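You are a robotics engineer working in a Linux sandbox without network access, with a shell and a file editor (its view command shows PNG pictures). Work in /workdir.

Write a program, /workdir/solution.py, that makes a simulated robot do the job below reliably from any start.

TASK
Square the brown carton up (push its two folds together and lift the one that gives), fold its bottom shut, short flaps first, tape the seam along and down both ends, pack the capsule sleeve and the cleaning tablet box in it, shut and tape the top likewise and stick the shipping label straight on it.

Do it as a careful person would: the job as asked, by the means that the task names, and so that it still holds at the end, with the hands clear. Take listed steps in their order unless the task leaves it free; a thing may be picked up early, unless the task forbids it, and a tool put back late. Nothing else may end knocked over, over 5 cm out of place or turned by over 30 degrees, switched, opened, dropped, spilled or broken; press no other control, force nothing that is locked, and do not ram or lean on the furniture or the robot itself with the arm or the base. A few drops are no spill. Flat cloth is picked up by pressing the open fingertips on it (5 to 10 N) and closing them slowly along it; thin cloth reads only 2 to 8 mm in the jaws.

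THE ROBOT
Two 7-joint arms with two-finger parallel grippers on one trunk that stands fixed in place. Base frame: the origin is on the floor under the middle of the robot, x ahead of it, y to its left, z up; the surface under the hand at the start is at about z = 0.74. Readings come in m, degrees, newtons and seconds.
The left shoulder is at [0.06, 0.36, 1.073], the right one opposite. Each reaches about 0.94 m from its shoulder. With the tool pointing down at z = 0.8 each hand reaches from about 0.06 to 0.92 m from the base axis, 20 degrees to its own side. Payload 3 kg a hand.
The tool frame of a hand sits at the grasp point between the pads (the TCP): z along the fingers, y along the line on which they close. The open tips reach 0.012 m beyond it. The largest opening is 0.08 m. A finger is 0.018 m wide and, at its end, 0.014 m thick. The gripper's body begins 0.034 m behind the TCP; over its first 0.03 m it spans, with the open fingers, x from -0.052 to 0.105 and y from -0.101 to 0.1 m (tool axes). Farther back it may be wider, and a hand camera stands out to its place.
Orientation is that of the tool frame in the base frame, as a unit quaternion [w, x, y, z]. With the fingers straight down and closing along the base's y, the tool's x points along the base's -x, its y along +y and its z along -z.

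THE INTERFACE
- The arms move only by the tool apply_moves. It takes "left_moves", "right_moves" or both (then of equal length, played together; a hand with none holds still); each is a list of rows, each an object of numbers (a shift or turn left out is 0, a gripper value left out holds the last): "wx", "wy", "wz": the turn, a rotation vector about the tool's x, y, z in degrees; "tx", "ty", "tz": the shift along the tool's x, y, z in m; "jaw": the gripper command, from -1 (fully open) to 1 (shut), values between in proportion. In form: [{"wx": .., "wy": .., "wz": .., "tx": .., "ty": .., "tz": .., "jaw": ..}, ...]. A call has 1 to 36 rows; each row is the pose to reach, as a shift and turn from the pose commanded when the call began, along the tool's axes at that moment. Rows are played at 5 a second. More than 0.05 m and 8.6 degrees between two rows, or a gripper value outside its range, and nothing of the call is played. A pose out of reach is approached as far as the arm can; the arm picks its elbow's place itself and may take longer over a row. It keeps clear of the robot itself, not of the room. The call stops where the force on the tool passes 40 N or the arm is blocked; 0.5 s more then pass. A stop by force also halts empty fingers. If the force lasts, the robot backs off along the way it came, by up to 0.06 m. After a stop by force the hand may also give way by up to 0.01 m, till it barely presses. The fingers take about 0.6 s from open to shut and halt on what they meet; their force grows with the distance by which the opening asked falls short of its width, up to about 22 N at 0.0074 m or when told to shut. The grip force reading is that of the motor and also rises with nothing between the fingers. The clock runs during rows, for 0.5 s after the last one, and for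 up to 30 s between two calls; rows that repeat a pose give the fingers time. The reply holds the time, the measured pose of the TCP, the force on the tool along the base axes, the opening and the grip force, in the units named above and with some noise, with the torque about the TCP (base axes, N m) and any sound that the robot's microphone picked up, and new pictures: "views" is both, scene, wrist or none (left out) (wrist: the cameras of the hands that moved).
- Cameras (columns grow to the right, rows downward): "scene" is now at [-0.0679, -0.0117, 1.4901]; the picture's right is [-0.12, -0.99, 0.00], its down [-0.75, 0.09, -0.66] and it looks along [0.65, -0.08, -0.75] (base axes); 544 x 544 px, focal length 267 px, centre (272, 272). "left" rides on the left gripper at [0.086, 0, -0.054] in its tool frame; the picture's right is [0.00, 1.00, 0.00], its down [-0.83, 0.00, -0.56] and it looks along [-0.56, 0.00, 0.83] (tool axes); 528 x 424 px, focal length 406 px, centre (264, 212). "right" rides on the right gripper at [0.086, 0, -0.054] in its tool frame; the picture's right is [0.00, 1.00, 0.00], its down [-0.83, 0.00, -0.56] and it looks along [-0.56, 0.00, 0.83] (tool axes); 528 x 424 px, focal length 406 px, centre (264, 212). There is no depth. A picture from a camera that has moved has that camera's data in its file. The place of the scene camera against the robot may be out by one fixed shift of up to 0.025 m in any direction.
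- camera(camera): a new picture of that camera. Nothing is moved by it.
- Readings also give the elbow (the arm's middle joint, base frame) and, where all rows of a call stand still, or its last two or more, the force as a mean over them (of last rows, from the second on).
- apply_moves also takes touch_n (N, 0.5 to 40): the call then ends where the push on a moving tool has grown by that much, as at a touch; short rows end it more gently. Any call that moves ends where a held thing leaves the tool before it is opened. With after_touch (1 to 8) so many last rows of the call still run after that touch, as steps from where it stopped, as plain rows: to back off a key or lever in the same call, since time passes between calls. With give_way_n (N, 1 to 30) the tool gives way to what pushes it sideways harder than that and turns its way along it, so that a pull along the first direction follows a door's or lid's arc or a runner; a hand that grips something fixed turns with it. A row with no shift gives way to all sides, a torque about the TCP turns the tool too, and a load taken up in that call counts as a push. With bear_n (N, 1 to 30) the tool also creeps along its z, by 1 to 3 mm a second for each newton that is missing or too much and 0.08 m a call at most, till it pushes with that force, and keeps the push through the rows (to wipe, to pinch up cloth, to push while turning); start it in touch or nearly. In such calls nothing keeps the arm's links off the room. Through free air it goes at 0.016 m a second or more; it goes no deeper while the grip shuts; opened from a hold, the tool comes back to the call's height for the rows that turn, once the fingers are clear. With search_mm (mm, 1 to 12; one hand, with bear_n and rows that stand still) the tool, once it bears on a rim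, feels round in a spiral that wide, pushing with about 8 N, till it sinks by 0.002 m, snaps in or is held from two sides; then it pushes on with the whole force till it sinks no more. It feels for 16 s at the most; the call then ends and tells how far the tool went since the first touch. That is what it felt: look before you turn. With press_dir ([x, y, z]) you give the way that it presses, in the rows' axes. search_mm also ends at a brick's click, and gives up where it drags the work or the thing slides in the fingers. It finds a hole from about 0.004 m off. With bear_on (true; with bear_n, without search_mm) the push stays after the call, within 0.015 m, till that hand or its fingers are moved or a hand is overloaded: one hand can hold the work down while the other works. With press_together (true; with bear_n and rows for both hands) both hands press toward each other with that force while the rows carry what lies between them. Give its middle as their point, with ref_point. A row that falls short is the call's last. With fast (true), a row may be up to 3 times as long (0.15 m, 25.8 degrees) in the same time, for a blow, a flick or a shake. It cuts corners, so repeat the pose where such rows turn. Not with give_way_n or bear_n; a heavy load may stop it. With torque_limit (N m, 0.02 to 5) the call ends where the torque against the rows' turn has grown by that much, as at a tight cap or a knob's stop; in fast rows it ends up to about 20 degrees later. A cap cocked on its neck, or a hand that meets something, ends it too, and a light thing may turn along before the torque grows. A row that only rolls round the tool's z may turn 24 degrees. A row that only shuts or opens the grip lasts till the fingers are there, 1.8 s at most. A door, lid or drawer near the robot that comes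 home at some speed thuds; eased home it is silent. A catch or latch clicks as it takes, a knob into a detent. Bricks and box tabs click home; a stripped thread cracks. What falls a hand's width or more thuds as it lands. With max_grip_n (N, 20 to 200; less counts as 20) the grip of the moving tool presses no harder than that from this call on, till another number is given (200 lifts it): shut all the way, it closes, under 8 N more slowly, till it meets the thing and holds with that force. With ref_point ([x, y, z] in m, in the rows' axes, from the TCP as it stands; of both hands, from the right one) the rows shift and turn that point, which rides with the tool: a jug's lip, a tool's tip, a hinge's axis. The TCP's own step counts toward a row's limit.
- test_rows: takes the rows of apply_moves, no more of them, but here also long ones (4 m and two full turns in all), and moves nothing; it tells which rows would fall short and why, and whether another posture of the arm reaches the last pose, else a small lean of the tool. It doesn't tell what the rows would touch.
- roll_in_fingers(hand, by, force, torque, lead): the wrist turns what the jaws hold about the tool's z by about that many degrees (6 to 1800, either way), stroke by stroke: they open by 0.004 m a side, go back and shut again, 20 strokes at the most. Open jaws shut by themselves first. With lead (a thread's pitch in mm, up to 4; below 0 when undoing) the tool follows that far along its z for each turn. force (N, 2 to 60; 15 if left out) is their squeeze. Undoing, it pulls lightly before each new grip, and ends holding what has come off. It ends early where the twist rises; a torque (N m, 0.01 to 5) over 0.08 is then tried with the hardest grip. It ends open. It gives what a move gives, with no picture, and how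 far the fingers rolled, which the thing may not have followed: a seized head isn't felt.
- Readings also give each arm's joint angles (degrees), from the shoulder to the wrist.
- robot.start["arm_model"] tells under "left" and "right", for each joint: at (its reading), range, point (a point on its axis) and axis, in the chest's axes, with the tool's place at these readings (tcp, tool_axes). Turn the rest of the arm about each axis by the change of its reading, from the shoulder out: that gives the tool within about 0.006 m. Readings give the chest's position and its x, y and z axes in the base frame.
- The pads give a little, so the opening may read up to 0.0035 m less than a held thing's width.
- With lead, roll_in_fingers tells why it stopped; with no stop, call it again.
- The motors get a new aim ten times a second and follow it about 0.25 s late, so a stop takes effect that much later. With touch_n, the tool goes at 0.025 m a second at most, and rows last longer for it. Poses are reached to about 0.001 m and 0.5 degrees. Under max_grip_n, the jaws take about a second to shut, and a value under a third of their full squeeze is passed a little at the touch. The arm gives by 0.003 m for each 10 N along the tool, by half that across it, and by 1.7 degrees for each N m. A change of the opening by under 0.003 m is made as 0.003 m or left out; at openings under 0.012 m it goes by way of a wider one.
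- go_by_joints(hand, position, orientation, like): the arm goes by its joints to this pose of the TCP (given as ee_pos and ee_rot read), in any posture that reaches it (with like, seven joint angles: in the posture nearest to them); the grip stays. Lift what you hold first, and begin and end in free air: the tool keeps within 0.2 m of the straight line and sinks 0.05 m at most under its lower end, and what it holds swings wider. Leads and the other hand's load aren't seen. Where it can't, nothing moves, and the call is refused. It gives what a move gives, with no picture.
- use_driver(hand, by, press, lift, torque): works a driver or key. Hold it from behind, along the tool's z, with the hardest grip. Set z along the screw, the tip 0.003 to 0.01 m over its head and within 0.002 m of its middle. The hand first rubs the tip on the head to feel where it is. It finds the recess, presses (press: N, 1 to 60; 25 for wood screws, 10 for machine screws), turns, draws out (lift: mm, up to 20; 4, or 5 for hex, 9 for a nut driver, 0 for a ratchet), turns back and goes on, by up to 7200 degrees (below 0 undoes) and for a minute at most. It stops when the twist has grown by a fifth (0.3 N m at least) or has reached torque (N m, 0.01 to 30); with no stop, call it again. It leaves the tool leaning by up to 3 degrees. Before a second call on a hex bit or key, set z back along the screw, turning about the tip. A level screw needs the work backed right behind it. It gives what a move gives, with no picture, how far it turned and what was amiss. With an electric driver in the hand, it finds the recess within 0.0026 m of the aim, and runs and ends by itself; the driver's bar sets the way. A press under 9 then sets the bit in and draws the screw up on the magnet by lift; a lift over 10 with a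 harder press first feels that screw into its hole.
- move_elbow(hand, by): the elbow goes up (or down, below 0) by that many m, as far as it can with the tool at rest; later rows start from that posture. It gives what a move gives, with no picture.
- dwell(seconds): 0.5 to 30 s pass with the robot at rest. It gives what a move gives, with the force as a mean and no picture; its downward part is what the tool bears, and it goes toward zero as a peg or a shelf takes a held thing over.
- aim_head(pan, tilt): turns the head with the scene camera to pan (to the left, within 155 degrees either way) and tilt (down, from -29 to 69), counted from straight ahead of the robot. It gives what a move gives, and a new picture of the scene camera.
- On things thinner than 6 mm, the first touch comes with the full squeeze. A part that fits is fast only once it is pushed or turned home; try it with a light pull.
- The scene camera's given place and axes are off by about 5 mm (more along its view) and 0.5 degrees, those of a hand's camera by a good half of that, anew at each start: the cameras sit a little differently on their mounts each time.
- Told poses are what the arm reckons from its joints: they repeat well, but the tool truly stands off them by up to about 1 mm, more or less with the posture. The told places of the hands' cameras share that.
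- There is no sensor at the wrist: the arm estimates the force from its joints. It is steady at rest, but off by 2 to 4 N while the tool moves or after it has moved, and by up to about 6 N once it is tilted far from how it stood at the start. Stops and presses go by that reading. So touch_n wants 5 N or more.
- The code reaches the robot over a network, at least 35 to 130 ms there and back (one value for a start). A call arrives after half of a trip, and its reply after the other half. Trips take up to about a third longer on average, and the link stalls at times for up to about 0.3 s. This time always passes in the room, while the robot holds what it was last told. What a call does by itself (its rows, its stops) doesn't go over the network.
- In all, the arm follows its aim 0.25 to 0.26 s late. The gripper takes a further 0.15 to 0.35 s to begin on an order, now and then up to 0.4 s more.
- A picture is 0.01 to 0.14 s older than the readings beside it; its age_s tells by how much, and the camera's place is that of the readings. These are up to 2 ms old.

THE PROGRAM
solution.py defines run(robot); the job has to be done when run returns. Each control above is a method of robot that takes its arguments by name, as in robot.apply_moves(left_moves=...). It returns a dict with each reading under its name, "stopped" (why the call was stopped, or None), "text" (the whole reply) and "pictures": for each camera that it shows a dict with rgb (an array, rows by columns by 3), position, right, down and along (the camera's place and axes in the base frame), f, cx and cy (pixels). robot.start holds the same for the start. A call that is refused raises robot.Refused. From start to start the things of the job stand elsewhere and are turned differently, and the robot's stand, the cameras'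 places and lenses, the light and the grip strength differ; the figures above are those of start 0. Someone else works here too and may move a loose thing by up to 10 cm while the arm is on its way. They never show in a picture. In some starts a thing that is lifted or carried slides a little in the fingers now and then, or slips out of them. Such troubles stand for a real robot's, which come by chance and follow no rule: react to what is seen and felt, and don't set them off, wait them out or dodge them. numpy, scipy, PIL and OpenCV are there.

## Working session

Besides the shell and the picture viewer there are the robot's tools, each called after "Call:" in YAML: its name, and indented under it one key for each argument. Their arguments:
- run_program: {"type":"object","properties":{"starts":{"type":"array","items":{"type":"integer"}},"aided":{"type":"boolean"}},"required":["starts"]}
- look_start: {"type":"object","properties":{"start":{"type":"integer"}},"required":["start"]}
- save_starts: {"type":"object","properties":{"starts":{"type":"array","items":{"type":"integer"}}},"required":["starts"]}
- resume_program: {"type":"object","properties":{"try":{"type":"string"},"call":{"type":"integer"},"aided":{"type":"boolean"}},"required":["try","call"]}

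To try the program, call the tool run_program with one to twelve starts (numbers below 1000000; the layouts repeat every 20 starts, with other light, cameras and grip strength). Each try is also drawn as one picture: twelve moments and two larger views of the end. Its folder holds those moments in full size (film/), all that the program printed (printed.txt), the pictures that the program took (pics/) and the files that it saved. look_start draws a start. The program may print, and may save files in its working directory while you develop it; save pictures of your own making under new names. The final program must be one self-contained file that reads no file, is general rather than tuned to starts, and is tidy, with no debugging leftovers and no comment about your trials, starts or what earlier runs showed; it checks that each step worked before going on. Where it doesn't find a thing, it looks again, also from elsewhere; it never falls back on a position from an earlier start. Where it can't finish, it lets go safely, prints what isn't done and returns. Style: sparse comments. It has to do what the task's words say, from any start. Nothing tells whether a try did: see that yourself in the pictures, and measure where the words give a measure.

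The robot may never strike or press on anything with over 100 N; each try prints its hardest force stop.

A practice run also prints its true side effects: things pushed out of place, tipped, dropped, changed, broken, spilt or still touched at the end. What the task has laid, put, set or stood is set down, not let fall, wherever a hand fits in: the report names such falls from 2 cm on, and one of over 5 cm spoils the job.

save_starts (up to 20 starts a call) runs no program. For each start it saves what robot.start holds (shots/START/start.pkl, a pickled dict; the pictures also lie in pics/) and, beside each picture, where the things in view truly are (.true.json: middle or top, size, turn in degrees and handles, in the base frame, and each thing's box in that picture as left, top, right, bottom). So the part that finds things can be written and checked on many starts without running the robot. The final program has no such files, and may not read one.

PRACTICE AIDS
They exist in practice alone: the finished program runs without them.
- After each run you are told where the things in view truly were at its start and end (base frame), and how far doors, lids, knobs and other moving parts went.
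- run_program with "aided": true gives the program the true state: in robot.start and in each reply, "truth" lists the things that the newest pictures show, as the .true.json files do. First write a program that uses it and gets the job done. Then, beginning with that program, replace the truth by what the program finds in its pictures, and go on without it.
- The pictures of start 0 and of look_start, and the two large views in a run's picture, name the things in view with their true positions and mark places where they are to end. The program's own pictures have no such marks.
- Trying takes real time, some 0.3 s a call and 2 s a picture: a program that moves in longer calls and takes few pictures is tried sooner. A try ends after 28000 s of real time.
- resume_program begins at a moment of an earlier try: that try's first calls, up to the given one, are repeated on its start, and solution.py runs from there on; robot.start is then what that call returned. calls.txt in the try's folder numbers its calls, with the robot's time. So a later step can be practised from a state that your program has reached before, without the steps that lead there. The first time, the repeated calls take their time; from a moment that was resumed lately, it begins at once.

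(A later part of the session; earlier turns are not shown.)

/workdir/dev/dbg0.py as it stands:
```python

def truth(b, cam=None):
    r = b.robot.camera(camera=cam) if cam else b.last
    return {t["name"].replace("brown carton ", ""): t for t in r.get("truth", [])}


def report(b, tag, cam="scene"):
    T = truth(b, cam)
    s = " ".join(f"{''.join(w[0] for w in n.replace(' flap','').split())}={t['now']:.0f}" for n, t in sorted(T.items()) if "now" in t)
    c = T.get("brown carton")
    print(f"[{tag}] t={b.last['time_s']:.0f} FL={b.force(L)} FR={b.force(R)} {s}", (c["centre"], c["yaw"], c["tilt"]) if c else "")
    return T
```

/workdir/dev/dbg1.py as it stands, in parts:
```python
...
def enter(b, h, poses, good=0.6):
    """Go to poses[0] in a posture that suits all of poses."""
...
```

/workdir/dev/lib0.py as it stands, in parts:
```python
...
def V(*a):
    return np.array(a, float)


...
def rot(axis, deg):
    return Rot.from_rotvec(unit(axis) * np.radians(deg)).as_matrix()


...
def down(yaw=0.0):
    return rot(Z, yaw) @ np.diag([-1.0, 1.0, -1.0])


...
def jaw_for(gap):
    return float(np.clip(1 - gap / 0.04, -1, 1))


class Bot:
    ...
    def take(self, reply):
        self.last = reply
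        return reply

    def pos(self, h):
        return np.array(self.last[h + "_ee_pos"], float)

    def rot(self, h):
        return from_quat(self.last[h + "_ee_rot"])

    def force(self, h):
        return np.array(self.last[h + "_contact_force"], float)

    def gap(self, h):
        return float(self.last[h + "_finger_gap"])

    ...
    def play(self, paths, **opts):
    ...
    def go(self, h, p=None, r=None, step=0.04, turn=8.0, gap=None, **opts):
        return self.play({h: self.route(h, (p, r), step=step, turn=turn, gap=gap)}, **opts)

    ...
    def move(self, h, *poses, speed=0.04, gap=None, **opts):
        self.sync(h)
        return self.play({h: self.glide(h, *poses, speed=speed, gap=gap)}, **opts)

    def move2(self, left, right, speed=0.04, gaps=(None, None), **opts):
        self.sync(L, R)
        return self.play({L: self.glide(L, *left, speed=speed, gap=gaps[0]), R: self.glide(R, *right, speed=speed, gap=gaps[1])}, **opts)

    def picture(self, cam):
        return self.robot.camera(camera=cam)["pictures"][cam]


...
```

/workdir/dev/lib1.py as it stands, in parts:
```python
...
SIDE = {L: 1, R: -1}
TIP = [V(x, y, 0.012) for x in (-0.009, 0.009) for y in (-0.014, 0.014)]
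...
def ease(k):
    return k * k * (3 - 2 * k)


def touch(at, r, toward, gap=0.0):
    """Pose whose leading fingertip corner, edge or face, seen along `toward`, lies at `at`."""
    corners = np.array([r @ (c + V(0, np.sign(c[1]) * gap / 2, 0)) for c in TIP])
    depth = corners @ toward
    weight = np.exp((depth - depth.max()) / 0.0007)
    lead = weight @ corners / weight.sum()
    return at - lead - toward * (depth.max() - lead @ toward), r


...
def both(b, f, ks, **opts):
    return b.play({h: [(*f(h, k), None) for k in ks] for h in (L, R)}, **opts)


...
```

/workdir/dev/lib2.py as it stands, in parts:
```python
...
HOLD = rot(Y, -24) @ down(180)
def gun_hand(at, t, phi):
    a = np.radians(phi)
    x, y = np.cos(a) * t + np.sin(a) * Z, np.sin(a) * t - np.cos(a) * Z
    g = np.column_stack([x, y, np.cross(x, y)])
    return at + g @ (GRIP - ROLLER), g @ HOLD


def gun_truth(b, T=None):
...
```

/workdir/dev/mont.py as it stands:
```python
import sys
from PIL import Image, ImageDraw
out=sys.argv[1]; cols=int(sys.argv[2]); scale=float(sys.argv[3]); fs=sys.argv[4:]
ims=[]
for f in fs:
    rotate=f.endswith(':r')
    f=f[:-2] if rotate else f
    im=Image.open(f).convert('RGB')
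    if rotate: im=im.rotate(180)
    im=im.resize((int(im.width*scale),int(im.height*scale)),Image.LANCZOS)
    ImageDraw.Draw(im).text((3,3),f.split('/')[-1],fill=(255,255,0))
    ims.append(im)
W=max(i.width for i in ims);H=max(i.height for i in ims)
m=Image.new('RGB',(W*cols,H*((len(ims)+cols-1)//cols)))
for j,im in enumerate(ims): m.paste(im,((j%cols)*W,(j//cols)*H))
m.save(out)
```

View /workdir/pics/a.png

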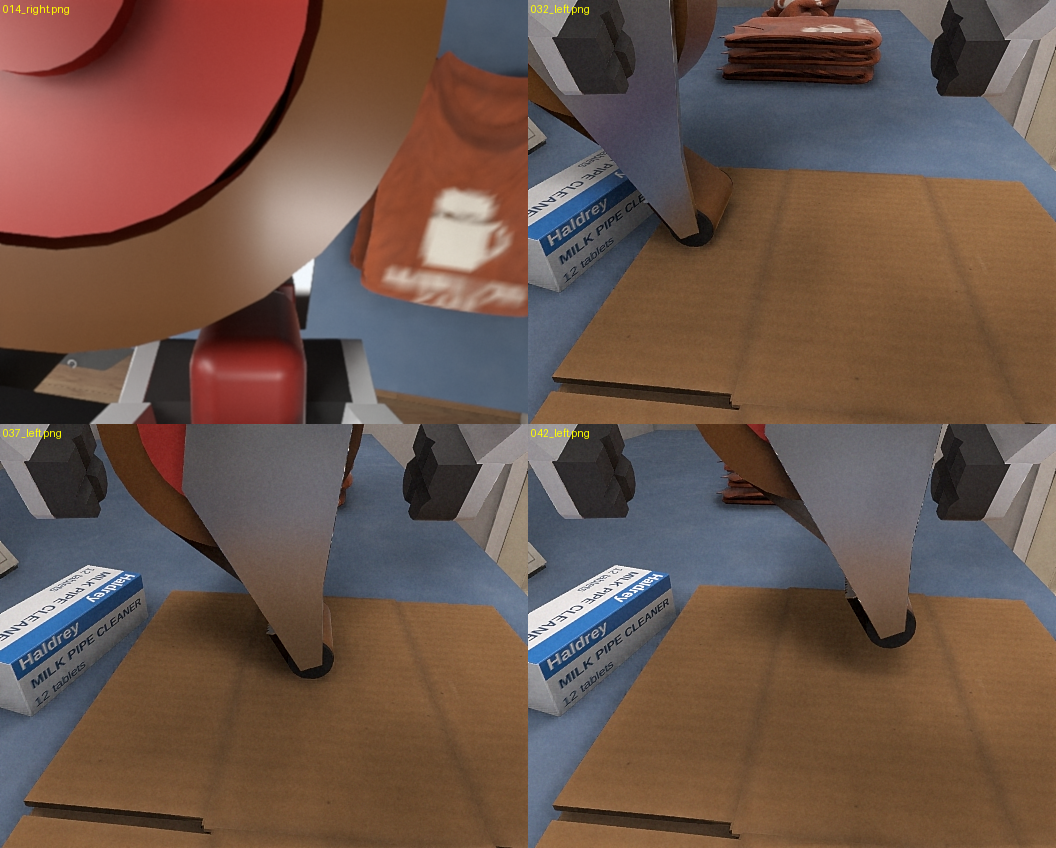

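```bash
cd /workdir/dev; cat > e1.py <<'E'

def sounds(b):
    return [l for l in b.last["text"].split("\n") if "sound" in l or "hear" in l]


def run(robot):
    b = Bot(robot)
    t = -X
    for x, phi, F in ((0.49, -100, 18), (0.49, -55, 5)):
        a = V(x, -0.21, 0.764)
        b.move(R, gun_hand(a + 0.015 * Z, t, phi), gun_hand(a + 0.004 * Z, t, phi), speed=0.02)
        f0 = b.force(R)
        for k in range(12):
            at = a + (0.001 - 0.0015 * k) * Z
            b.go(R, *gun_hand(at, t, phi))
            if (b.force(R) - f0)[2] > F:
                break
        b.take(robot.dwell(seconds=2))
        print("touch", at, b.force(R) - f0, b.last["right_ft_torque"], gun_truth(b), b.gap(R))
        for k in range(2):
            at = at + 0.027 * t
            b.go(R, *gun_hand(at, t, phi), step=0.004)
            print("roll", b.force(R) - f0, b.last["right_ft_torque"], sounds(b), gun_truth(b))
        at = at + 0.02 * t + 0.025 * Z
        b.go(R, *gun_hand(at, t, phi), step=0.004)
        print("lift", b.force(R) - f0, b.last["right_ft_torque"], sounds(b), gun_truth(b))
        b.picture(L)
E
../mk.sh lib0.py arm.py dbg0.py dbg1.py lib1.py lib2.py e1.py
```

```text
ok
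```

Call:
resume_program:
  try: "034_start14"
  call: 16
  aided: true

```text
start 14: the program ran to its end; ended at 57 s after 19 calls; force stops 0; side effects: tape gun is still touched; picture: runs/036_start14/film.png
truly, at the start (base frame, m): capsule sleeve middle [0.65, -0.02, 0.76], turned -87.0 degrees; brown carton inside top [0.4, -0.05, 0.813], turned -90.0 degrees; cleaning tablet box middle [0.61, -0.207, 0.757], turned 77.0 degrees; shipping label middle [0.595, 0.21, 0.815], turned -90.0 degrees; long dark post middle [0.615, 0.405, 0.832], turned -90.0 degrees; label feeder middle [0.621, 0.21, 0.777], turned -90.0 degrees; long dark post middle [0.615, 0.455, 0.832], turned -90.0 degrees; short pale post middle [0.615, 0.505, 0.818], turned -90.0 degrees; brown carton back top flap middle [0.531, -0.19, 0.751], turned to 0.0 degrees (shut 90.0, open 0.0); post rack middle [0.615, 0.48, 0.758], turned -90.0 degrees; brown carton back wall middle [0.445, -0.19, 0.751], turned to 178.0 degrees (shut 90.0, open 0.0); short pale post middle [0.615, 0.555, 0.818], turned -90.0 degrees; red tape gun middle [0.509, -0.426, 0.769], turned 10.0 degrees; brown carton back bottom flap middle [0.359, -0.19, 0.751], turned to 0.0 degrees (shut 90.0, open 0.0); brown carton front top flap middle [0.531, -0.05, 0.742], turned to 0.0 degrees (shut 90.0, open 0.0); brown carton left top flap middle [0.527, -0.02, 0.748], turned to 0.0 degrees (shut 90.0, open 0.0)
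truly, at the end (base frame, m): brown carton inside top [0.4, -0.05, 0.813], turned -90.0 degrees; cleaning tablet box middle [0.617, -0.209, 0.757], turned 80.0 degrees; shipping label middle [0.595, 0.21, 0.815], turned -90.0 degrees; red tape gun middle [0.539, -0.21, 0.879], turned -175.0 degrees; brown carton back wall middle [0.445, -0.19, 0.751], turned to 178.0 degrees (shut 90.0, open 0.0); brown carton front top flap middle [0.531, -0.05, 0.742], turned to -0.0 degrees (shut 90.0, open 0.0); brown carton back top flap middle [0.531, -0.19, 0.751], turned to 0.0 degrees (shut 90.0, open 0.0); brown carton left wall middle [0.445, -0.02, 0.748], turned to 2.0 degrees (shut 90.0, open 0.0); brown carton left top flap middle [0.527, -0.02, 0.748], turned to 0.0 degrees (shut 90.0, open 0.0); brown carton front bottom flap middle [0.359, -0.05, 0.742], turned to -0.0 degrees (shut 90.0, open 0.0); brown carton back bottom flap middle [0.359, -0.19, 0.751], turned to 0.0 degrees (shut 90.0, open 0.0); brown carton left bottom flap middle [0.363, -0.02, 0.748], turned to 0.0 degrees (shut 90.0, open 0.0); leaflet middle [0.819, -0.12, 0.873], turned -90.0 degrees; label feeder middle [0.621, 0.21, 0.777], turned -90.0 degrees; folded orange t-shirt middle [0.521, -0.635, 0.791], turned -90.0 degrees
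truly, parts that move: brown carton back top flap turns from 90 (shut) to 0 (open) degrees: 0 at the start, 0 to 0 on the way, 0 at the end; brown carton back wall turns from 90 (shut) to 0 (open) degrees: 178 at the start, 178 to 178 on the way, 178 at the end; brown carton back bottom flap turns from 90 (shut) to 0 (open) degrees: 0 at the start, 0 to 0 on the way, 0 at the end; brown carton front top flap turns from 90 (shut) to 0 (open) degrees: 0 at the start, 0 to 0 on the way, -0 at the end; brown carton left top flap turns from 90 (shut) to 0 (open) degrees: 0 at the start, 0 to 0 on the way, 0 at the end; brown carton left wall turns from 90 (shut) to 0 (open) degrees: 2 at the start, 2 to 2 on the way, 2 at the end; brown carton front bottom flap turns from 90 (shut) to 0 (open) degrees: 0 at the start, 0 to 0 on the way, -0 at the end; brown carton left bottom flap turns from 90 (shut) to 0 (open) degrees: 0 at the start, 0 to 0 on the way, 0 at the end
touch [ 0.49   -0.21    0.7575] [-1.4 -0.5 19.3] [-0.11, 0.59, 0.09] sag 0.3 yaw 0.1 handle [-52.  -1.  -1.] 0.022
roll [ 1.1 -0.2 18.2] [-0.03, 0.24, -0.24] [] sag 1.1 yaw -0.1 handle [-52.  -0.  -1.]
roll [ 0.5  0.  17.6] [0.06, 0.17, -0.18] [] sag 0.3 yaw -0.1 handle [-52.  -0.  -1.]
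lift [-1.2 -0.7 -0.6] [0.02, 0.48, -0.27] [] sag 0.7 yaw 0.2 handle [-52.  -1.  -1.]
touch [ 0.49  -0.21   0.765] [1.  1.  5.1] [-0.34, 1.11, -0.11] sag 0.2 yaw -0.7 handle [-52.   0.  -2.] 0.0221
roll [ 5.   6.  -1.4] [-0.2, 0.07, 0.12] [] sag -1.0 yaw 0.4 handle [-53.  -1.  -3.]
roll [ -0.6   2.8 -26.6] [-0.17, 0.34, 0.01] [] sag -3.0 yaw 0.4 handle [-54.  -1.  -4.]
lift [ -0.9   2.1 -26.9] [0.07, 0.24, -0.16] [] sag -3.0 yaw 0.1 handle [-53.  -0.  -5.]
```

```bash
cd /workdir; python3 dev/mont.py pics/a.png 2 1 $(for f in runs/036_start14/pics/*left.png; do echo $f:r; done | tail -2)
```

```text
(no output)
```

View /workdir/pics/a.png

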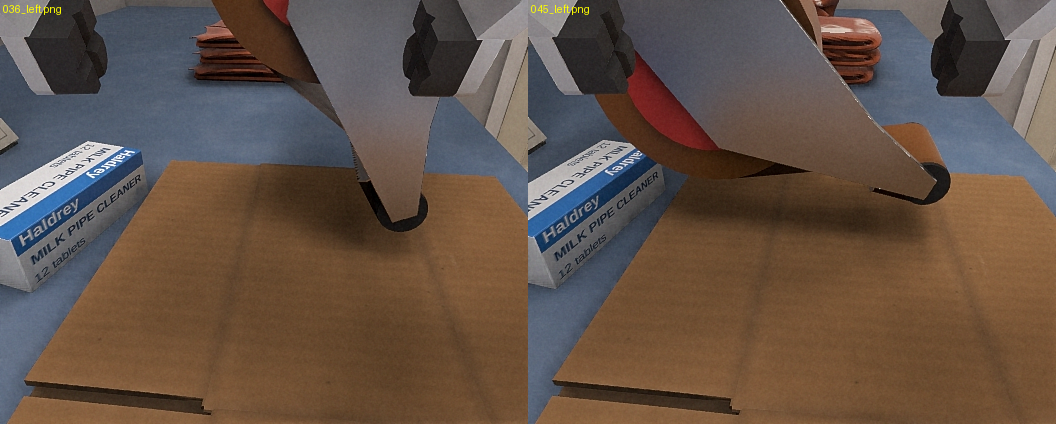

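```bash
cd /workdir/dev
cat >> dbg0.py <<'E'


def flaps(b, T=None):
    T = T or truth(b)
    return " ".join(f"{n[0]}{n.split()[1][0]}={t['now']:.0f}" for n, t in sorted(T.items()) if "now" in t)


def sounds(b):
    return [l for l in b.last["text"].split("\n") if "sound" in l or "hear" in l]
E
cat > lib3.py <<'E'

def flap_pose(hinge, inward, theta, r, d=0.04, off=0.0, gap=0.0):
    a = np.radians(theta)
    n = np.sin(a) * Z - np.cos(a) * inward
    return touch(hinge + d * (np.cos(a) * Z + np.sin(a) * inward) + (0.00175 + off) * n, r, -n, gap)


def swing(b, h, c0, yaw0, c1, yaw1, side):
    """Turn the carton on the table by one of its standing long flaps; yaw 0: long axis along y."""
    def pose(k, up=0):
        yaw = yaw0 + (yaw1 - yaw0) * k
        return c0 + (c1 - c0) * k + rot(Z, yaw) @ V(side * 0.072, 0, 0.106 + up), down(yaw - 90 * SIDE[h])
    enter(b, h, [pose(0, 0.06), pose(0), pose(0.5), pose(1), pose(1, 0.06)])
    b.move(h, pose(0), gap=0.04, speed=0.03)
    b.play({h: [(*pose(0), 1.0)] * 6})
    print("pinch", b.gap(h), b.force(h))
    b.play({h: [(*pose(ease(k)), None) for k in np.linspace(0, 1, 25)[1:]]})
    print("swung", b.gap(h), b.force(h), flaps(b))
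    b.play({h: [(*pose(1), jaw_for(0.04))] * 4})
    b.move(h, pose(1, 0.06))
E
cat > e1.py <<'E'

def run(robot):
    b = Bot(robot)
    c0 = V(0.459, -0.08, 0.861)
    c = V(0.46, -0.04, 0.861)
    b.move(L, (b.pos(L) + V(0, 0.2, 0.05), None))
    swing(b, R, c0, 0, c, 90, -1)
    T = report(b, "swung")
    print({k: v.get("pivot") for k, v in T.items() if "bottom flap" in k})
    G = 0.06
    def long(h, a, off=0):
        s = SIDE[h]
        return flap_pose(c + V(0, s * 0.072, 0.051), -s * Y, a, rot(X, -s * 30) @ down(-90 * s), 0.042, off, G)
    for h in (R, L):
        p, r = long(h, 0, off=0.03)
        enter(b, h, [(p + 0.08 * Z, r), (p, r), long(h, 90)])
    b.move2([long(L, 0, off=0.015)], [long(R, 0, off=0.015)], gaps=(G, G))
    both(b, lambda h, o: long(h, 0, off=o), [0.01, 0.005, 0.002, 0])
    f = {h: b.force(h) for h in (L, R)}
    last = 0
    for a in (6, 12, 18, 24, 32, 45, 60, 75, 88):
        rep = both(b, long, np.linspace(last, a, 5)[1:])
        last = a
        print(a, (b.force(L) - f[L]).round(), (b.force(R) - f[R]).round(), flaps(b))
        if rep["stopped"]:
            return
    report(b, "end")
E
../mk.sh lib0.py arm.py dbg0.py dbg1.py lib1.py lib2.py lib3.py e1.py
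```

```text
ok
```

Call:
resume_program:
  try: "027_start14"
  call: 54
  aided: true

```text
start 14: the program ran to its end; ended at 278 s after 17 calls; force stops 1, the hardest at 43 N; side effects: order carton back bottom is still touched; order carton front bottom is still touched; picture: runs/037_start14/film.png
truly, at the start (base frame, m): capsule sleeve middle [0.65, -0.02, 0.76], turned -87.0 degrees; brown carton inside top [0.4, -0.05, 0.813], turned -90.0 degrees; cleaning tablet box middle [0.61, -0.207, 0.757], turned 77.0 degrees; shipping label middle [0.595, 0.21, 0.815], turned -90.0 degrees; long dark post middle [0.615, 0.405, 0.832], turned -90.0 degrees; label feeder middle [0.621, 0.21, 0.777], turned -90.0 degrees; long dark post middle [0.615, 0.455, 0.832], turned -90.0 degrees; short pale post middle [0.615, 0.505, 0.818], turned -90.0 degrees; brown carton back top flap middle [0.531, -0.19, 0.751], turned to 0.0 degrees (shut 90.0, open 0.0); post rack middle [0.615, 0.48, 0.758], turned -90.0 degrees; brown carton back wall middle [0.445, -0.19, 0.751], turned to 178.0 degrees (shut 90.0, open 0.0); short pale post middle [0.615, 0.555, 0.818], turned -90.0 degrees; red tape gun middle [0.509, -0.426, 0.769], turned 10.0 degrees; brown carton back bottom flap middle [0.359, -0.19, 0.751], turned to 0.0 degrees (shut 90.0, open 0.0); brown carton front top flap middle [0.531, -0.05, 0.742], turned to 0.0 degrees (shut 90.0, open 0.0); brown carton left top flap middle [0.527, -0.02, 0.748], turned to 0.0 degrees (shut 90.0, open 0.0)
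truly, at the end (base frame, m): brown carton middle [0.465, -0.112, 0.861], turned 0.0 degrees; capsule sleeve middle [0.65, -0.02, 0.76], turned -87.0 degrees; brown carton inside top [0.465, -0.04, 0.906], turned 0.0 degrees; cleaning tablet box middle [0.61, -0.207, 0.757], turned 77.0 degrees; shipping label middle [0.595, 0.21, 0.815], turned -90.0 degrees; brown carton back bottom flap middle [0.465, 0.027, 0.948], turned to 7.6 degrees (shut 90.0, open 0.0); brown carton front bottom flap middle [0.465, -0.108, 0.948], turned to 7.5 degrees (shut 90.0, open 0.0); brown carton left bottom flap middle [0.396, -0.04, 0.922], turned to 68.0 degrees (shut 90.0, open 0.0); brown carton right bottom flap middle [0.534, -0.041, 0.921], turned to 68.4 degrees (shut 90.0, open 0.0); brown carton left wall middle [0.363, -0.04, 0.861], turned to 89.9 degrees (shut 90.0, open 0.0); brown carton right wall middle [0.567, -0.041, 0.861], turned to 89.9 degrees (shut 90.0, open 0.0); brown carton front top flap middle [0.465, -0.112, 0.775], turned to 0.5 degrees (shut 90.0, open 0.0); brown carton left top flap middle [0.363, -0.04, 0.779], turned to -0.0 degrees (shut 90.0, open 0.0); brown carton right top flap middle [0.567, -0.041, 0.779], turned to 0.0 degrees (shut 90.0, open 0.0); label feeder middle [0.621, 0.21, 0.777], turned -90.0 degrees; red tape gun middle [0.509, -0.426, 0.769], turned 10.0 degrees
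truly, parts that move: brown carton back top flap turns from 90 (shut) to 0 (open) degrees: 0 at the start, 0 to 0 on the way, 0 at the end; brown carton back wall turns from 90 (shut) to 0 (open) degrees: 178 at the start, 90.1 to 178 on the way, 90.1 at the end; brown carton back bottom flap turns from 90 (shut) to 0 (open) degrees: 0 at the start, 0 to 8 on the way, 7.6 at the end; brown carton front top flap turns from 90 (shut) to 0 (open) degrees: 0 at the start, 0 to 0.9 on the way, 0.5 at the end; brown carton left top flap turns from 90 (shut) to 0 (open) degrees: 0 at the start, 0 to 0 on the way, -0 at the end; brown carton left bottom flap turns from 90 (shut) to 0 (open) degrees: 68 at the start, 67.9 to 68.3 on the way, 68 at the end; brown carton right bottom flap turns from 90 (shut) to 0 (open) degrees: 68.4 at the start, 68.3 to 68.5 on the way, 68.4 at the end; brown carton front bottom flap turns from 90 (shut) to 0 (open) degrees: 0.1 at the start, -0.1 to 8 on the way, 7.5 at the end
enter right rows 0.95
pinch 0.0034 [-2.7  0.   3. ]
swung 0.0034 [-1.6 -0.1  1.7] bb=0 bw=93 fb=-0 ft=0 lb=68 lt=-0 lw=87 rb=68 rw=87
[swung] t=261 FL=[-1.2  1.3 -1.9] FR=[-1.2 -0.4  0.9] bb=0 bw=93 fb=-0 ft=0 lb=68 lt=-0 lw=87 rb=68 rt=0 rw=87 ([0.458, -0.113, 0.861], 0.0, 90)
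{'front bottom flap': [0.458, -0.113, 0.912], 'left bottom flap': [0.36, -0.04, 0.908], 'right bottom flap': [0.564, -0.042, 0.908], 'back bottom flap': [0.466, 0.031, 0.912]}
enter right rows 0.96
enter left rows 1.05
6 [ 0.  2. -0.] [-1. -3.  1.] bb=5 bw=91 fb=5 ft=0 lb=68 lt=-0 lw=89 rb=68 rt=0 rw=89
12 [1. 7. 1.] [-1. -8.  3.] bb=8 bw=90 fb=8 ft=0 lb=68 lt=-0 lw=90 rb=68 rt=0 rw=90
18 [ 2. 18.  3.] [ -1. -18.   4.] bb=8 bw=90 fb=8 ft=1 lb=68 lt=-0 lw=90 rb=68 rt=0 rw=90
24 [ 1. 30.  5.] [ -1. -29.   6.] bb=8 bw=90 fb=8 ft=1 lb=68 lt=-0 lw=90 rb=68 rt=0 rw=90
STOP stopped in row 3 (left hand): the force on the tool passed its limit at 43 N (the readings
32 [1. 2. 3.] [ 0. -3.  1.] bb=8 bw=90 fb=8 ft=0 lb=68 lt=-0 lw=90 rb=68 rt=0 rw=90
```

```bash
cd /workdir/dev
tail -22 ../runs/037_start14/calls.txt | head -14
cat > e1.py <<'E'

def run(robot):
    b = Bot(robot)
    c = V(0.462, -0.041, 0.861)
    G = 0.06
    def long(h, a, off=0):
        s = SIDE[h]
        return flap_pose(c + V(0, s * 0.072, 0.051), -s * Y, a, rot(X, -s * 40) @ down(-90 * s), 0.042, off, G)
    def hold(up):
        return c + V(0, 0.036, 0.0465 + 0.012 + up), down(-90)
    p, r = long(R, 0, off=0.03)
    enter(b, R, [(p + 0.08 * Z, r), (p, r), long(R, 90)])
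    enter(b, L, [hold(0.12), hold(0)])
    b.move2([hold(0.045)], [long(R, 0, off=0.015)], gaps=(0.08, G))
    f = {h: b.force(h) for h in (L, R)}
    def st(tag):
        print(tag, (b.force(L) - f[L]).round(), (b.force(R) - f[R]).round(), flaps(b), (truth(b).get("left bottom flap") or {}).get("pivot"))
    for up in (0.03, 0.02, 0.012, 0.006, 0.0, -0.003):
        b.go(L, *hold(up), step=0.004)
        st(up)
    b.play({R: [(*long(R, 0, off=o), None) for o in (0.01, 0.005, 0.002, 0)]})
    last = 0
    for a in (12, 24, 40, 60, 75, 88):
        rep = b.play({R: [(*long(R, k), None) for k in np.linspace(last, a, 5)[1:]]})
        last = a
        st(a)
        if rep["stopped"]:
            return
    report(b, "end")
    b.move(L, hold(0.02), hold(0.1), speed=0.02)
    st("out")
    p, r = long(L, 0, off=0.03)
    b.move(L, (p + 0.08 * Z, r), long(L, 0, off=0.015), gap=G)
    b.play({L: [(*long(L, 0, off=o), None) for o in (0.01, 0.005, 0.002, 0)]})
    last = 0
    for a in (12, 24, 40, 60, 75, 88):
        rep = b.play({L: [(*long(L, k), None) for k in np.linspace(last, a, 5)[1:]]})
        last = a
        st(a)
        if rep["stopped"]:
            return
    report(b, "end")
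E
../mk.sh lib0.py arm.py dbg0.py dbg1.py lib1.py lib2.py lib3.py e1.py
```

```text
50 175.3 s dwell
51 205.9 s dwell
52 236.6 s dwell
53 240.8 s apply_moves
54 242.6 s apply_moves
55 244.8 s apply_moves
56 248.5 s apply_moves
57 250.1 s apply_moves
58 252.5 s apply_moves
59 257.9 s apply_moves
60 259.8 s apply_moves
61 261.2 s apply_moves
62 261.3 s camera
63 264.8 s apply_moves
ok
```

Call:
resume_program:
  try: "037_start14"
  call: 62
  aided: true

```text
start 14: the program ran to its end; ended at 298 s after 23 calls; force stops 1, the hardest at 56 N; side effects: none; picture: runs/038_start14/film.png
truly, at the start (base frame, m): capsule sleeve middle [0.65, -0.02, 0.76], turned -87.0 degrees; brown carton inside top [0.4, -0.05, 0.813], turned -90.0 degrees; cleaning tablet box middle [0.61, -0.207, 0.757], turned 77.0 degrees; shipping label middle [0.595, 0.21, 0.815], turned -90.0 degrees; long dark post middle [0.615, 0.405, 0.832], turned -90.0 degrees; label feeder middle [0.621, 0.21, 0.777], turned -90.0 degrees; long dark post middle [0.615, 0.455, 0.832], turned -90.0 degrees; short pale post middle [0.615, 0.505, 0.818], turned -90.0 degrees; brown carton back top flap middle [0.531, -0.19, 0.751], turned to 0.0 degrees (shut 90.0, open 0.0); post rack middle [0.615, 0.48, 0.758], turned -90.0 degrees; brown carton back wall middle [0.445, -0.19, 0.751], turned to 178.0 degrees (shut 90.0, open 0.0); short pale post middle [0.615, 0.555, 0.818], turned -90.0 degrees; red tape gun middle [0.509, -0.426, 0.769], turned 10.0 degrees; brown carton back bottom flap middle [0.359, -0.19, 0.751], turned to 0.0 degrees (shut 90.0, open 0.0); brown carton front top flap middle [0.531, -0.05, 0.742], turned to 0.0 degrees (shut 90.0, open 0.0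); brown carton left top flap middle [0.527, -0.02, 0.748], turned to 0.0 degrees (shut 90.0, open 0.0)
truly, at the end (base frame, m): brown carton middle [0.466, -0.063, 0.861], turned 0.0 degrees; capsule sleeve middle [0.65, -0.02, 0.76], turned -87.0 degrees; brown carton inside top [0.466, 0.008, 0.906], turned 0.0 degrees; shipping label middle [0.595, 0.21, 0.815], turned -90.0 degrees; brown carton front bottom flap middle [0.466, -0.063, 0.948], turned to 1.5 degrees (shut 90.0, open 0.0); brown carton back bottom flap middle [0.468, 0.08, 0.948], turned to 0.5 degrees (shut 90.0, open 0.0); brown carton left bottom flap middle [0.398, 0.009, 0.922], turned to 67.9 degrees (shut 90.0, open 0.0); brown carton right bottom flap middle [0.536, 0.008, 0.921], turned to 68.5 degrees (shut 90.0, open 0.0); brown carton left wall middle [0.365, 0.009, 0.861], turned to 89.5 degrees (shut 90.0, open 0.0); brown carton right wall middle [0.569, 0.008, 0.861], turned to 89.5 degrees (shut 90.0, open 0.0); brown carton front top flap middle [0.466, -0.063, 0.775], turned to 0.1 degrees (shut 90.0, open 0.0); brown carton left top flap middle [0.365, 0.009, 0.779], turned to -0.0 degrees (shut 90.0, open 0.0); brown carton right top flap middle [0.569, 0.008, 0.779], turned to 0.0 degrees (shut 90.0, open 0.0); label feeder middle [0.621, 0.21, 0.777], turned -90.0 degrees; leaflet middle [0.819, -0.12, 0.873], turned -90.0 degrees; red tape gun middle [0.509, -0.426, 0.769], turned 10.0 degrees
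truly, parts that move: brown carton back top flap turns from 90 (shut) to 0 (open) degrees: 0 at the start, -7.8 to 15.1 on the way, -0.1 at the end; brown carton back wall turns from 90 (shut) to 0 (open) degrees: 178 at the start, 90.2 to 178 on the way, 90.5 at the end; brown carton back bottom flap turns from 90 (shut) to 0 (open) degrees: 0 at the start, 0 to 9.6 on the way, 0.5 at the end; brown carton front top flap turns from 90 (shut) to 0 (open) degrees: 0 at the start, 0 to 9.4 on the way, 0.1 at the end; brown carton left top flap turns from 90 (shut) to 0 (open) degrees: 0 at the start, 0 to 0 on the way, -0 at the end; brown carton left bottom flap turns from 90 (shut) to 0 (open) degrees: 68 at the start, 67.9 to 103.9 on the way, 67.9 at the end; brown carton right bottom flap turns from 90 (shut) to 0 (open) degrees: 68.4 at the start, 68.3 to 104.2 on the way, 68.5 at the end; brown carton front bottom flap turns from 90 (shut) to 0 (open) degrees: 0.1 at the start, -4.7 to 8 on the way, 1.5 at the end
enter right rows 0.98
enter left rows 1.12
0.03 [ 0. -1.  1.] [-0.  0. -0.] bb=0 bw=93 fb=-0 ft=0 lb=68 lt=-0 lw=87 rb=68 rt=0 rw=87 [0.36, -0.04, 0.908]
0.02 [ 1. -1.  1.] [-0.  0.  0.] bb=-0 bw=93 fb=-0 ft=0 lb=74 lt=-0 lw=87 rb=75 rt=0 rw=87 [0.36, -0.04, 0.908]
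0.012 [ 1. -1.  1.] [-0.  0.  0.] bb=-0 bw=93 fb=-0 ft=0 lb=80 lt=-0 lw=87 rb=81 rt=0 rw=87 [0.361, -0.04, 0.908]
0.006 [-0.  1.  1.] [-0.  0.  0.] bb=-0 bw=93 fb=-0 ft=0 lb=86 lt=-0 lw=87 rb=87 rt=0 rw=87 [0.361, -0.04, 0.908]
0.0 [-0.  1.  3.] [0. 0. 0.] bb=-0 bw=93 fb=-0 ft=0 lb=92 lt=-0 lw=87 rb=92 rt=0 rw=87 [0.361, -0.04, 0.908]
-0.003 [0. 0. 3.] [-0.  0.  0.] bb=-0 bw=93 fb=-0 ft=0 lb=96 lt=-0 lw=87 rb=95 rt=0 rw=87 [0.361, -0.04, 0.908]
12 [0. 3. 2.] [-1. -4.  2.] bb=-0 bw=93 fb=7 ft=0 lb=97 lt=-0 lw=87 rb=96 rt=0 rw=87 [0.361, -0.038, 0.909]
24 [1. 4. 3.] [ 0. -6.  3.] bb=-0 bw=93 fb=8 ft=0 lb=98 lt=-0 lw=87 rb=98 rt=0 rw=87 [0.361, -0.031, 0.911]
40 [1. 5. 3.] [-0. -5.  2.] bb=-0 bw=93 fb=7 ft=0 lb=100 lt=-0 lw=87 rb=100 rt=0 rw=87 [0.361, -0.02, 0.913]
60 [1. 8. 2.] [ -0. -11.   3.] bb=6 bw=93 fb=4 ft=0 lb=104 lt=-0 lw=87 rb=104 rt=0 rw=87 [0.361, 0.001, 0.913]
75 [ 0. 10.  5.] [ -1. -14.   3.] bb=8 bw=93 fb=-2 ft=0 lb=103 lt=-0 lw=87 rb=103 rt=0 rw=87 [0.361, 0.007, 0.913]
88 [1. 8. 3.] [  0. -14.   5.] bb=10 bw=93 fb=-5 ft=0 lb=104 lt=-0 lw=87 rb=104 rt=0 rw=87 [0.361, 0.009, 0.913]
[end] t=287 FL=[0.2 7.6 3.2] FR=[  0.8 -14.8   6.9] bb=10 bt=15 bw=93 fb=-5 ft=0 lb=104 lt=-0 lw=87 rb=104 rt=0 rw=87 ([0.459, -0.07, 0.878], 0.0, 99)
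out [-0. -1. -2.] [-0. -0.  1.] bb=1 bt=3 bw=93 fb=-1 ft=0 lb=68 lt=-0 lw=87 rb=73 rt=0 rw=87 [0.36, 0.022, 0.908]
12 [-4. 16. 17.] [ -2. -11.   2.] bb=8 bt=-4 bw=90 fb=6 ft=6 lb=68 lt=-0 lw=90 rb=70 rt=0 rw=90 [0.364, 0.012, 0.908]
24 [-7. 24. 20.] [ -2. -20.   3.] bb=8 bt=-8 bw=90 fb=7 ft=9 lb=68 lt=-0 lw=90 rb=70 rt=0 rw=90 [0.364, 0.007, 0.908]
STOP stopped in row 2 (left hand): the force on the tool passed its limit at 56 N (the readings
40 [-1.  4. -1.] [-1.  0. -0.] bb=0 bt=-0 bw=90 fb=2 ft=0 lb=68 lt=-0 lw=90 rb=68 rt=0 rw=90 [0.365, 0.009, 0.908]
```

```bash
cd /workdir; head -30 runs/026_start14/printed.txt | cut -c1-150
```

```text
enter left joints 1.11 > 0.84 [ 27. -10.   1. 146.  68.  42. -25.]
enter right rows 0.85
[pre] t=136 FL=[-2.5  4.1  0.7] FR=[ 0.1 -0.6  2.3] bb=0 bt=-0 bw=90 fb=0 ft=0 lb=-0 lt=-0 lw=90 rb=0 rt=0 rw=90 ([0.387, -0.081, 0.861], -90.0, 90)
30 0 [-3.6 11.   3.6] [ 0.6 -5.   6.3] [25.4, 26.4, 0.1, 0.0] 90.3 ('left', array([0.46 , 0.022, 0.861]), array([ 0.,  0., -1.]), 90)
   back [-1.7  3.1 -0.1] [-0.3 -1.   2.7] [9.2, 10.0, 0.1, 0.0] 90.6 ('left', array([0.459, 0.021, 0.861]), array([ 0.,  0., -1.]), 90)
90 0 [-1.4  8.   4.6] [ 0.1 -6.9  5.4] [88.7, 89.3, 0.1, 0.0] 90.7 ('left', array([0.458, 0.022, 0.861]), array([ 0.,  0., -1.]), 90)
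   back [-2.5  3.5 -2.3] [-0.1 -1.6  2.1] [44.5, 44.8, 0.1, 0.0] 91.1 ('left', array([0.457, 0.021, 0.861]), array([ 0.,  0., -1.]), 90)
90 20 [-1.8  4.   4.4] [-0.4 -5.3  5.1] [88.9, 89.3, 0.1, 0.0] 91.2 ('left', array([0.457, 0.021, 0.861]), array([ 0.,  0., -1.]), 90)
   back [-2.3  1.7 -1.6] [ 0.5 -1.   2.3] [52.3, 52.4, 0.1, 0.0] 91.2 ('left', array([0.457, 0.021, 0.861]), array([ 0.,  0., -1.]), 90)
110 0 [0.7 4.5 5.3] [-1.2 -2.7  5.8] [109.1, 108.4, 0.1, 0.0] 91.4 ('left', array([0.456, 0.021, 0.861]), array([ 0.,  0., -1.]), 90)
   back [-2.   1.4 -0.4] [ 1.7 -1.4  1.7] [57.9, 57.7, 0.1, 0.0] 91.3 ('left', array([0.456, 0.021, 0.861]), array([ 0.,  0., -1.]), 90)
125 0 [-0.9 -1.2 12.1] [ 0.5  3.6 16.8] [117.9, 117.7, 0.1, 0.0] 91.5 ('left', array([0.456, 0.022, 0.861]), array([ 0.,  0., -1.]), 90)
   back [-3.3  3.8 -1.1] [ 0.2 -2.7  2.1] [64.1, 63.9, 0.1, 0.0] 91.6 ('left', array([0.456, 0.021, 0.861]), array([ 0.,  0., -1.]), 90)
135 0 [ -0.4 -11.8  25.8] [ 0.2 12.9 28.3] [118.6, 129.3, 0.1, 0.0] 91.7 ('left', array([0.456, 0.021, 0.861]), array([ 0.,  0., -1.]), 90)
   back [-2.3  1.3  0. ] [ 0.3 -2.3  2.7] [67.9, 70.1, 0.1, 0.0] 91.7 ('left', array([0.456, 0.021, 0.861]), array([ 0.,  0., -1.]), 90)
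135 20 [  1.4 -13.1  23.2] [-1.3 14.6 27. ] [118.8, 133.9, 0.1, 0.0] 91.9 ('left', array([0.456, 0.021, 0.861]), array([ 0.,  0., -1.]), 90)
   back [-2.1  2.2 -2.3] [-0.2 -1.6  1.9] [71.2, 80.8, 0.1, 0.0] 92.0 ('left', array([0.456, 0.021, 0.861]), array([ 0.,  0., -1.]), 90)
[end] t=230 FL=[-2.1  2.2 -2.3] FR=[-0.2 -1.6  1.9] bb=0 bt=1 bw=92 fb=0 ft=1 lb=71 lt=0 lw=88 rb=81 rt=-0 rw=88 ([0.386, -0.08, 0.861], -89.0, 90)
```

```bash
cd /workdir/dev
python3 - <<'E'
s=open('lib1.py').read()
s=s.replace('''def touch(at, r, toward, gap=0.0):''','''def touch(at, r, toward, gap=0.0, finger=0):''')
s=s.replace('''    corners = np.array([r @ (c + V(0, np.sign(c[1]) * gap / 2, 0)) for c in TIP])
''','''    corners = np.array([r @ V(x, side * (gap / 2 + y), 0.012) for x in (-0.009, 0.009) for y in (0, 0.014)
                        for side in (-1, 1) if side * finger >= 0])
''')
open('lib1.py','w').write(s)
s=open('lib3.py').read()
s=s.replace('off=0.0, gap=0.0):','off=0.0, gap=0.0, finger=0):').replace('r, -n, gap)','r, -n, gap, finger)')
open('lib3.py','w').write(s)
E
cat > e1.py <<'E'

def run(robot):
    b = Bot(robot)
    c = V(0.459, -0.08, 0.861)
    def short(h, a, off=0):
        s = SIDE[h]
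        tilt = np.interp(a, (0, 90, 135), (35, 25, 20))
        return flap_pose(c + V(-0.008, s * 0.102, 0.0465), -s * Y, a, rot(X, -s * tilt) @ down(0), 0.038, off, 0.08, -s)
    for h in (L, R):
        p, r = short(h, 0, off=0.03)
        enter(b, h, [(p + 0.06 * Z, r), (p, r), short(h, 90), short(h, 135)])
    b.move2([short(L, 0, off=0.015)], [short(R, 0, off=0.015)], gaps=(0.08, 0.08))
    both(b, lambda h, o: short(h, 0, off=o), [0.01, 0.005, 0.002, 0])
    f = {h: b.force(h) for h in (L, R)}
    def st(tag):
        print(tag, (b.force(L) - f[L]).round(), (b.force(R) - f[R]).round(), flaps(b), (truth(b).get("left bottom flap") or {}).get("pivot"))
    last = 0
    for a in (45, 90, 110, 120, 128, 134, 140, 146, 152):
        rep = both(b, short, np.linspace(last, a, max(3, (a - last) // 4))[1:])
        last = a
        st(a)
        if rep["stopped"] or np.linalg.norm(b.force(L) - f[L]) > 18:
            break
    b.take(robot.dwell(seconds=30))
    st("hold")
    both(b, short, np.arange(last, 55, -4))
    st("back")
    b.take(robot.dwell(seconds=15))
    st("later")
    b.move2([(b.pos(L) + V(0, 0.05, 0.1), None)], [(b.pos(R) + V(0, -0.05, 0.1), None)])
    report(b, "end")
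E
../mk.sh lib0.py arm.py dbg0.py dbg1.py lib1.py lib2.py lib3.py e1.py
```

```text
ok
```

Call:
resume_program:
  try: "025_start14"
  call: 43
  aided: true

```text
start 14: the program ran to its end; ended at 205 s after 18 calls; force stops 0; side effects: none; picture: runs/039_start14/film.png
truly, at the start (base frame, m): capsule sleeve middle [0.65, -0.02, 0.76], turned -87.0 degrees; brown carton inside top [0.4, -0.05, 0.813], turned -90.0 degrees; cleaning tablet box middle [0.61, -0.207, 0.757], turned 77.0 degrees; shipping label middle [0.595, 0.21, 0.815], turned -90.0 degrees; long dark post middle [0.615, 0.405, 0.832], turned -90.0 degrees; label feeder middle [0.621, 0.21, 0.777], turned -90.0 degrees; long dark post middle [0.615, 0.455, 0.832], turned -90.0 degrees; short pale post middle [0.615, 0.505, 0.818], turned -90.0 degrees; brown carton back top flap middle [0.531, -0.19, 0.751], turned to 0.0 degrees (shut 90.0, open 0.0); post rack middle [0.615, 0.48, 0.758], turned -90.0 degrees; brown carton back wall middle [0.445, -0.19, 0.751], turned to 178.0 degrees (shut 90.0, open 0.0); short pale post middle [0.615, 0.555, 0.818], turned -90.0 degrees; red tape gun middle [0.509, -0.426, 0.769], turned 10.0 degrees; brown carton back bottom flap middle [0.359, -0.19, 0.751], turned to 0.0 degrees (shut 90.0, open 0.0); brown carton front top flap middle [0.531, -0.05, 0.742], turned to 0.0 degrees (shut 90.0, open 0.0); brown carton left top flap middle [0.527, -0.02, 0.748], turned to 0.0 degrees (shut 90.0, open 0.0)
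truly, at the end (base frame, m): brown carton middle [0.387, -0.08, 0.861], turned -90.0 degrees; capsule sleeve middle [0.65, -0.02, 0.76], turned -87.0 degrees; brown carton inside top [0.459, -0.08, 0.906], turned -90.0 degrees; cleaning tablet box middle [0.61, -0.207, 0.757], turned 77.0 degrees; shipping label middle [0.595, 0.21, 0.815], turned -90.0 degrees; brown carton right bottom flap middle [0.459, -0.146, 0.907], turned to 92.2 degrees (shut 90.0, open 0.0); brown carton left bottom flap middle [0.459, -0.014, 0.908], turned to 90.8 degrees (shut 90.0, open 0.0); brown carton right wall middle [0.459, -0.182, 0.861], turned to 89.7 degrees (shut 90.0, open 0.0); brown carton left wall middle [0.459, 0.022, 0.861], turned to 89.7 degrees (shut 90.0, open 0.0); brown carton front bottom flap middle [0.387, -0.08, 0.948], turned to 0.1 degrees (shut 90.0, open 0.0); brown carton back bottom flap middle [0.531, -0.08, 0.948], turned to 0.0 degrees (shut 90.0, open 0.0); brown carton back wall middle [0.531, -0.08, 0.861], turned to 90.3 degrees (shut 90.0, open 0.0); brown carton right top flap middle [0.459, -0.182, 0.779], turned to 0.0 degrees (shut 90.0, open 0.0); brown carton left top flap middle [0.459, 0.022, 0.779], turned to -0.0 degrees (shut 90.0, open 0.0); brown carton front top flap middle [0.388, -0.08, 0.775], turned to 0.7 degrees (shut 90.0, open 0.0); brown carton back top flap middle [0.53, -0.08, 0.775], turned to 0.7 degrees (shut 90.0, open 0.0)
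truly, parts that move: brown carton back top flap turns from 90 (shut) to 0 (open) degrees: 0 at the start, 0 to 0.7 on the way, 0.7 at the end; brown carton back wall turns from 90 (shut) to 0 (open) degrees: 178 at the start, 89.9 to 178 on the way, 90.3 at the end; brown carton back bottom flap turns from 90 (shut) to 0 (open) degrees: 0 at the start, 0 to 0 on the way, 0 at the end; brown carton front top flap turns from 90 (shut) to 0 (open) degrees: 0 at the start, 0 to 0.9 on the way, 0.7 at the end; brown carton left top flap turns from 90 (shut) to 0 (open) degrees: 0 at the start, 0 to 0 on the way, -0 at the end; brown carton right bottom flap turns from 90 (shut) to 0 (open) degrees: 0 at the start, 0 to 151.9 on the way, 92.2 at the end; brown carton left bottom flap turns from 90 (shut) to 0 (open) degrees: -0 at the start, -0 to 149.7 on the way, 90.8 at the end; brown carton right wall turns from 90 (shut) to 0 (open) degrees: 90.1 at the start, 89.4 to 90.1 on the way, 89.7 at the end
enter left rows 0.84
enter right rows 0.81
45 [2. 6. 0.] [-1. -3.  6.] bb=0 bw=91 fb=0 ft=1 lb=42 lt=-0 lw=89 rb=41 rt=0 rw=89 [0.459, 0.022, 0.908]
90 [-0.  1.  3.] [-0. -2.  6.] bb=0 bw=90 fb=0 ft=1 lb=86 lt=-0 lw=90 rb=88 rt=0 rw=90 [0.46, 0.022, 0.908]
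110 [-0.  0.  4.] [-2. -0.  7.] bb=0 bw=90 fb=0 ft=1 lb=105 lt=-0 lw=90 rb=108 rt=0 rw=90 [0.459, 0.022, 0.908]
120 [ 0. -0.  4.] [-1.  1.  6.] bb=0 bw=90 fb=0 ft=1 lb=116 lt=-0 lw=90 rb=117 rt=0 rw=90 [0.459, 0.022, 0.908]
128 [-1. -3.  2.] [3. 4. 4.] bb=0 bw=90 fb=0 ft=1 lb=123 lt=-0 lw=90 rb=126 rt=0 rw=90 [0.459, 0.022, 0.908]
134 [-1. -5. -1.] [2. 4. 4.] bb=0 bw=90 fb=0 ft=1 lb=129 lt=-0 lw=90 rb=133 rt=0 rw=90 [0.459, 0.022, 0.908]
140 [-1. -4. -1.] [1. 5. 3.] bb=0 bw=90 fb=0 ft=1 lb=136 lt=-0 lw=90 rb=138 rt=0 rw=90 [0.459, 0.022, 0.908]
146 [-1. -4.  0.] [-1.  6.  3.] bb=0 bw=90 fb=0 ft=1 lb=142 lt=-0 lw=90 rb=145 rt=0 rw=90 [0.459, 0.022, 0.908]
152 [ 1. -5. -1.] [-2.  6.  4.] bb=0 bw=90 fb=0 ft=1 lb=148 lt=-0 lw=90 rb=151 rt=0 rw=90 [0.459, 0.022, 0.908]
hold [-0. -4. -0.] [-2.  6.  3.] bb=0 bw=90 fb=0 ft=1 lb=150 lt=-0 lw=90 rb=152 rt=0 rw=90 [0.459, 0.022, 0.908]
back [-0. -1. -2.] [1. 1. 1.] bb=0 bw=90 fb=0 ft=1 lb=91 lt=-0 lw=90 rb=92 rt=0 rw=90 [0.459, 0.022, 0.908]
later [-0. -1. -2.] [1. 1. 1.] bb=0 bw=90 fb=0 ft=1 lb=91 lt=-0 lw=90 rb=92 rt=0 rw=90 [0.459, 0.022, 0.908]
[end] t=205 FL=[-2.   2.  -1.4] FR=[ 0.4 -0.4  2. ] bb=0 bw=90 fb=0 ft=1 lb=91 lt=-0 lw=90 rb=92 rt=0 rw=90 ([0.387, -0.08, 0.861], -90.0, 90)
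```

```bash
cd /workdir/dev
cat > e1.py <<'E'

def run(robot):
    b = Bot(robot)
    c = V(0.459, -0.08, 0.861)
    def short(h, a, off=0):
        s = SIDE[h]
        tilt = np.interp(a, (0, 90, 135), (35, 25, 20))
        return flap_pose(c + V(-0.008, s * 0.102, 0.0465), -s * Y, a, rot(X, -s * tilt) @ down(0), 0.038, off, 0.08, -s)
    for h in (L, R):
        p, r = short(h, 0, off=0.03)
        enter(b, h, [(p + 0.06 * Z, r), (p, r), short(h, 90), short(h, 135)])
    b.move2([short(L, 0, off=0.015)], [short(R, 0, off=0.015)], gaps=(0.08, 0.08))
    both(b, lambda h, o: short(h, 0, off=o), [0.01, 0.005, 0.002, 0])
    f = {h: b.force(h) for h in (L, R)}
    def st(tag):
        print(tag, (b.force(L) - f[L]).round(), (b.force(R) - f[R]).round(), flaps(b))
    both(b, short, np.arange(0, 136, 5))
    b.take(robot.dwell(seconds=30))
    st("hold")
    both(b, short, np.arange(135, 64, -5))
    st("back")
    for k in range(4):
        both(b, short, list(np.arange(65, 136, 10)) + list(np.arange(135, 64, -10)))
    st("cycled")
    both(b, short, np.arange(65, 136, 5))
    b.take(robot.dwell(seconds=30))
    st("hold")
    both(b, short, np.arange(135, 64, -5))
    st("back")
    b.move2([(b.pos(L) + V(0, 0.15, 0.12), None)], [(b.pos(R) + V(0, -0.05, 0.12), None)])
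    c0, c = c, V(0.46, -0.04, 0.861)
    swing(b, R, c0, 0, c, 90, -1)
    c = c + V(0.004, 0, 0)
    G = 0.06
    def long(h, a, off=0):
        s = SIDE[h]
        return flap_pose(c + V(0, s * 0.072, 0.051), -s * Y, a, rot(X, -s * 30) @ down(-90 * s), 0.042, off, G)
    for h in (R, L):
        p, r = long(h, 0, off=0.03)
        enter(b, h, [(p + 0.08 * Z, r), (p, r), long(h, 90)])
    b.move2([long(L, 0, off=0.015)], [long(R, 0, off=0.015)], gaps=(G, G))
    both(b, lambda h, o: long(h, 0, off=o), [0.01, 0.005, 0.002, 0])
    f = {h: b.force(h) for h in (L, R)}
    last = 0
    for a in (12, 20, 26, 32, 38, 45, 60, 75, 88):
        rep = both(b, long, np.linspace(last, a, 5)[1:])
        last = a
        st(a)
        if rep["stopped"]:
            return
    report(b, "end")
E
../mk.sh lib0.py arm.py dbg0.py dbg1.py lib1.py lib2.py lib3.py e1.py
```

```text
ok
```

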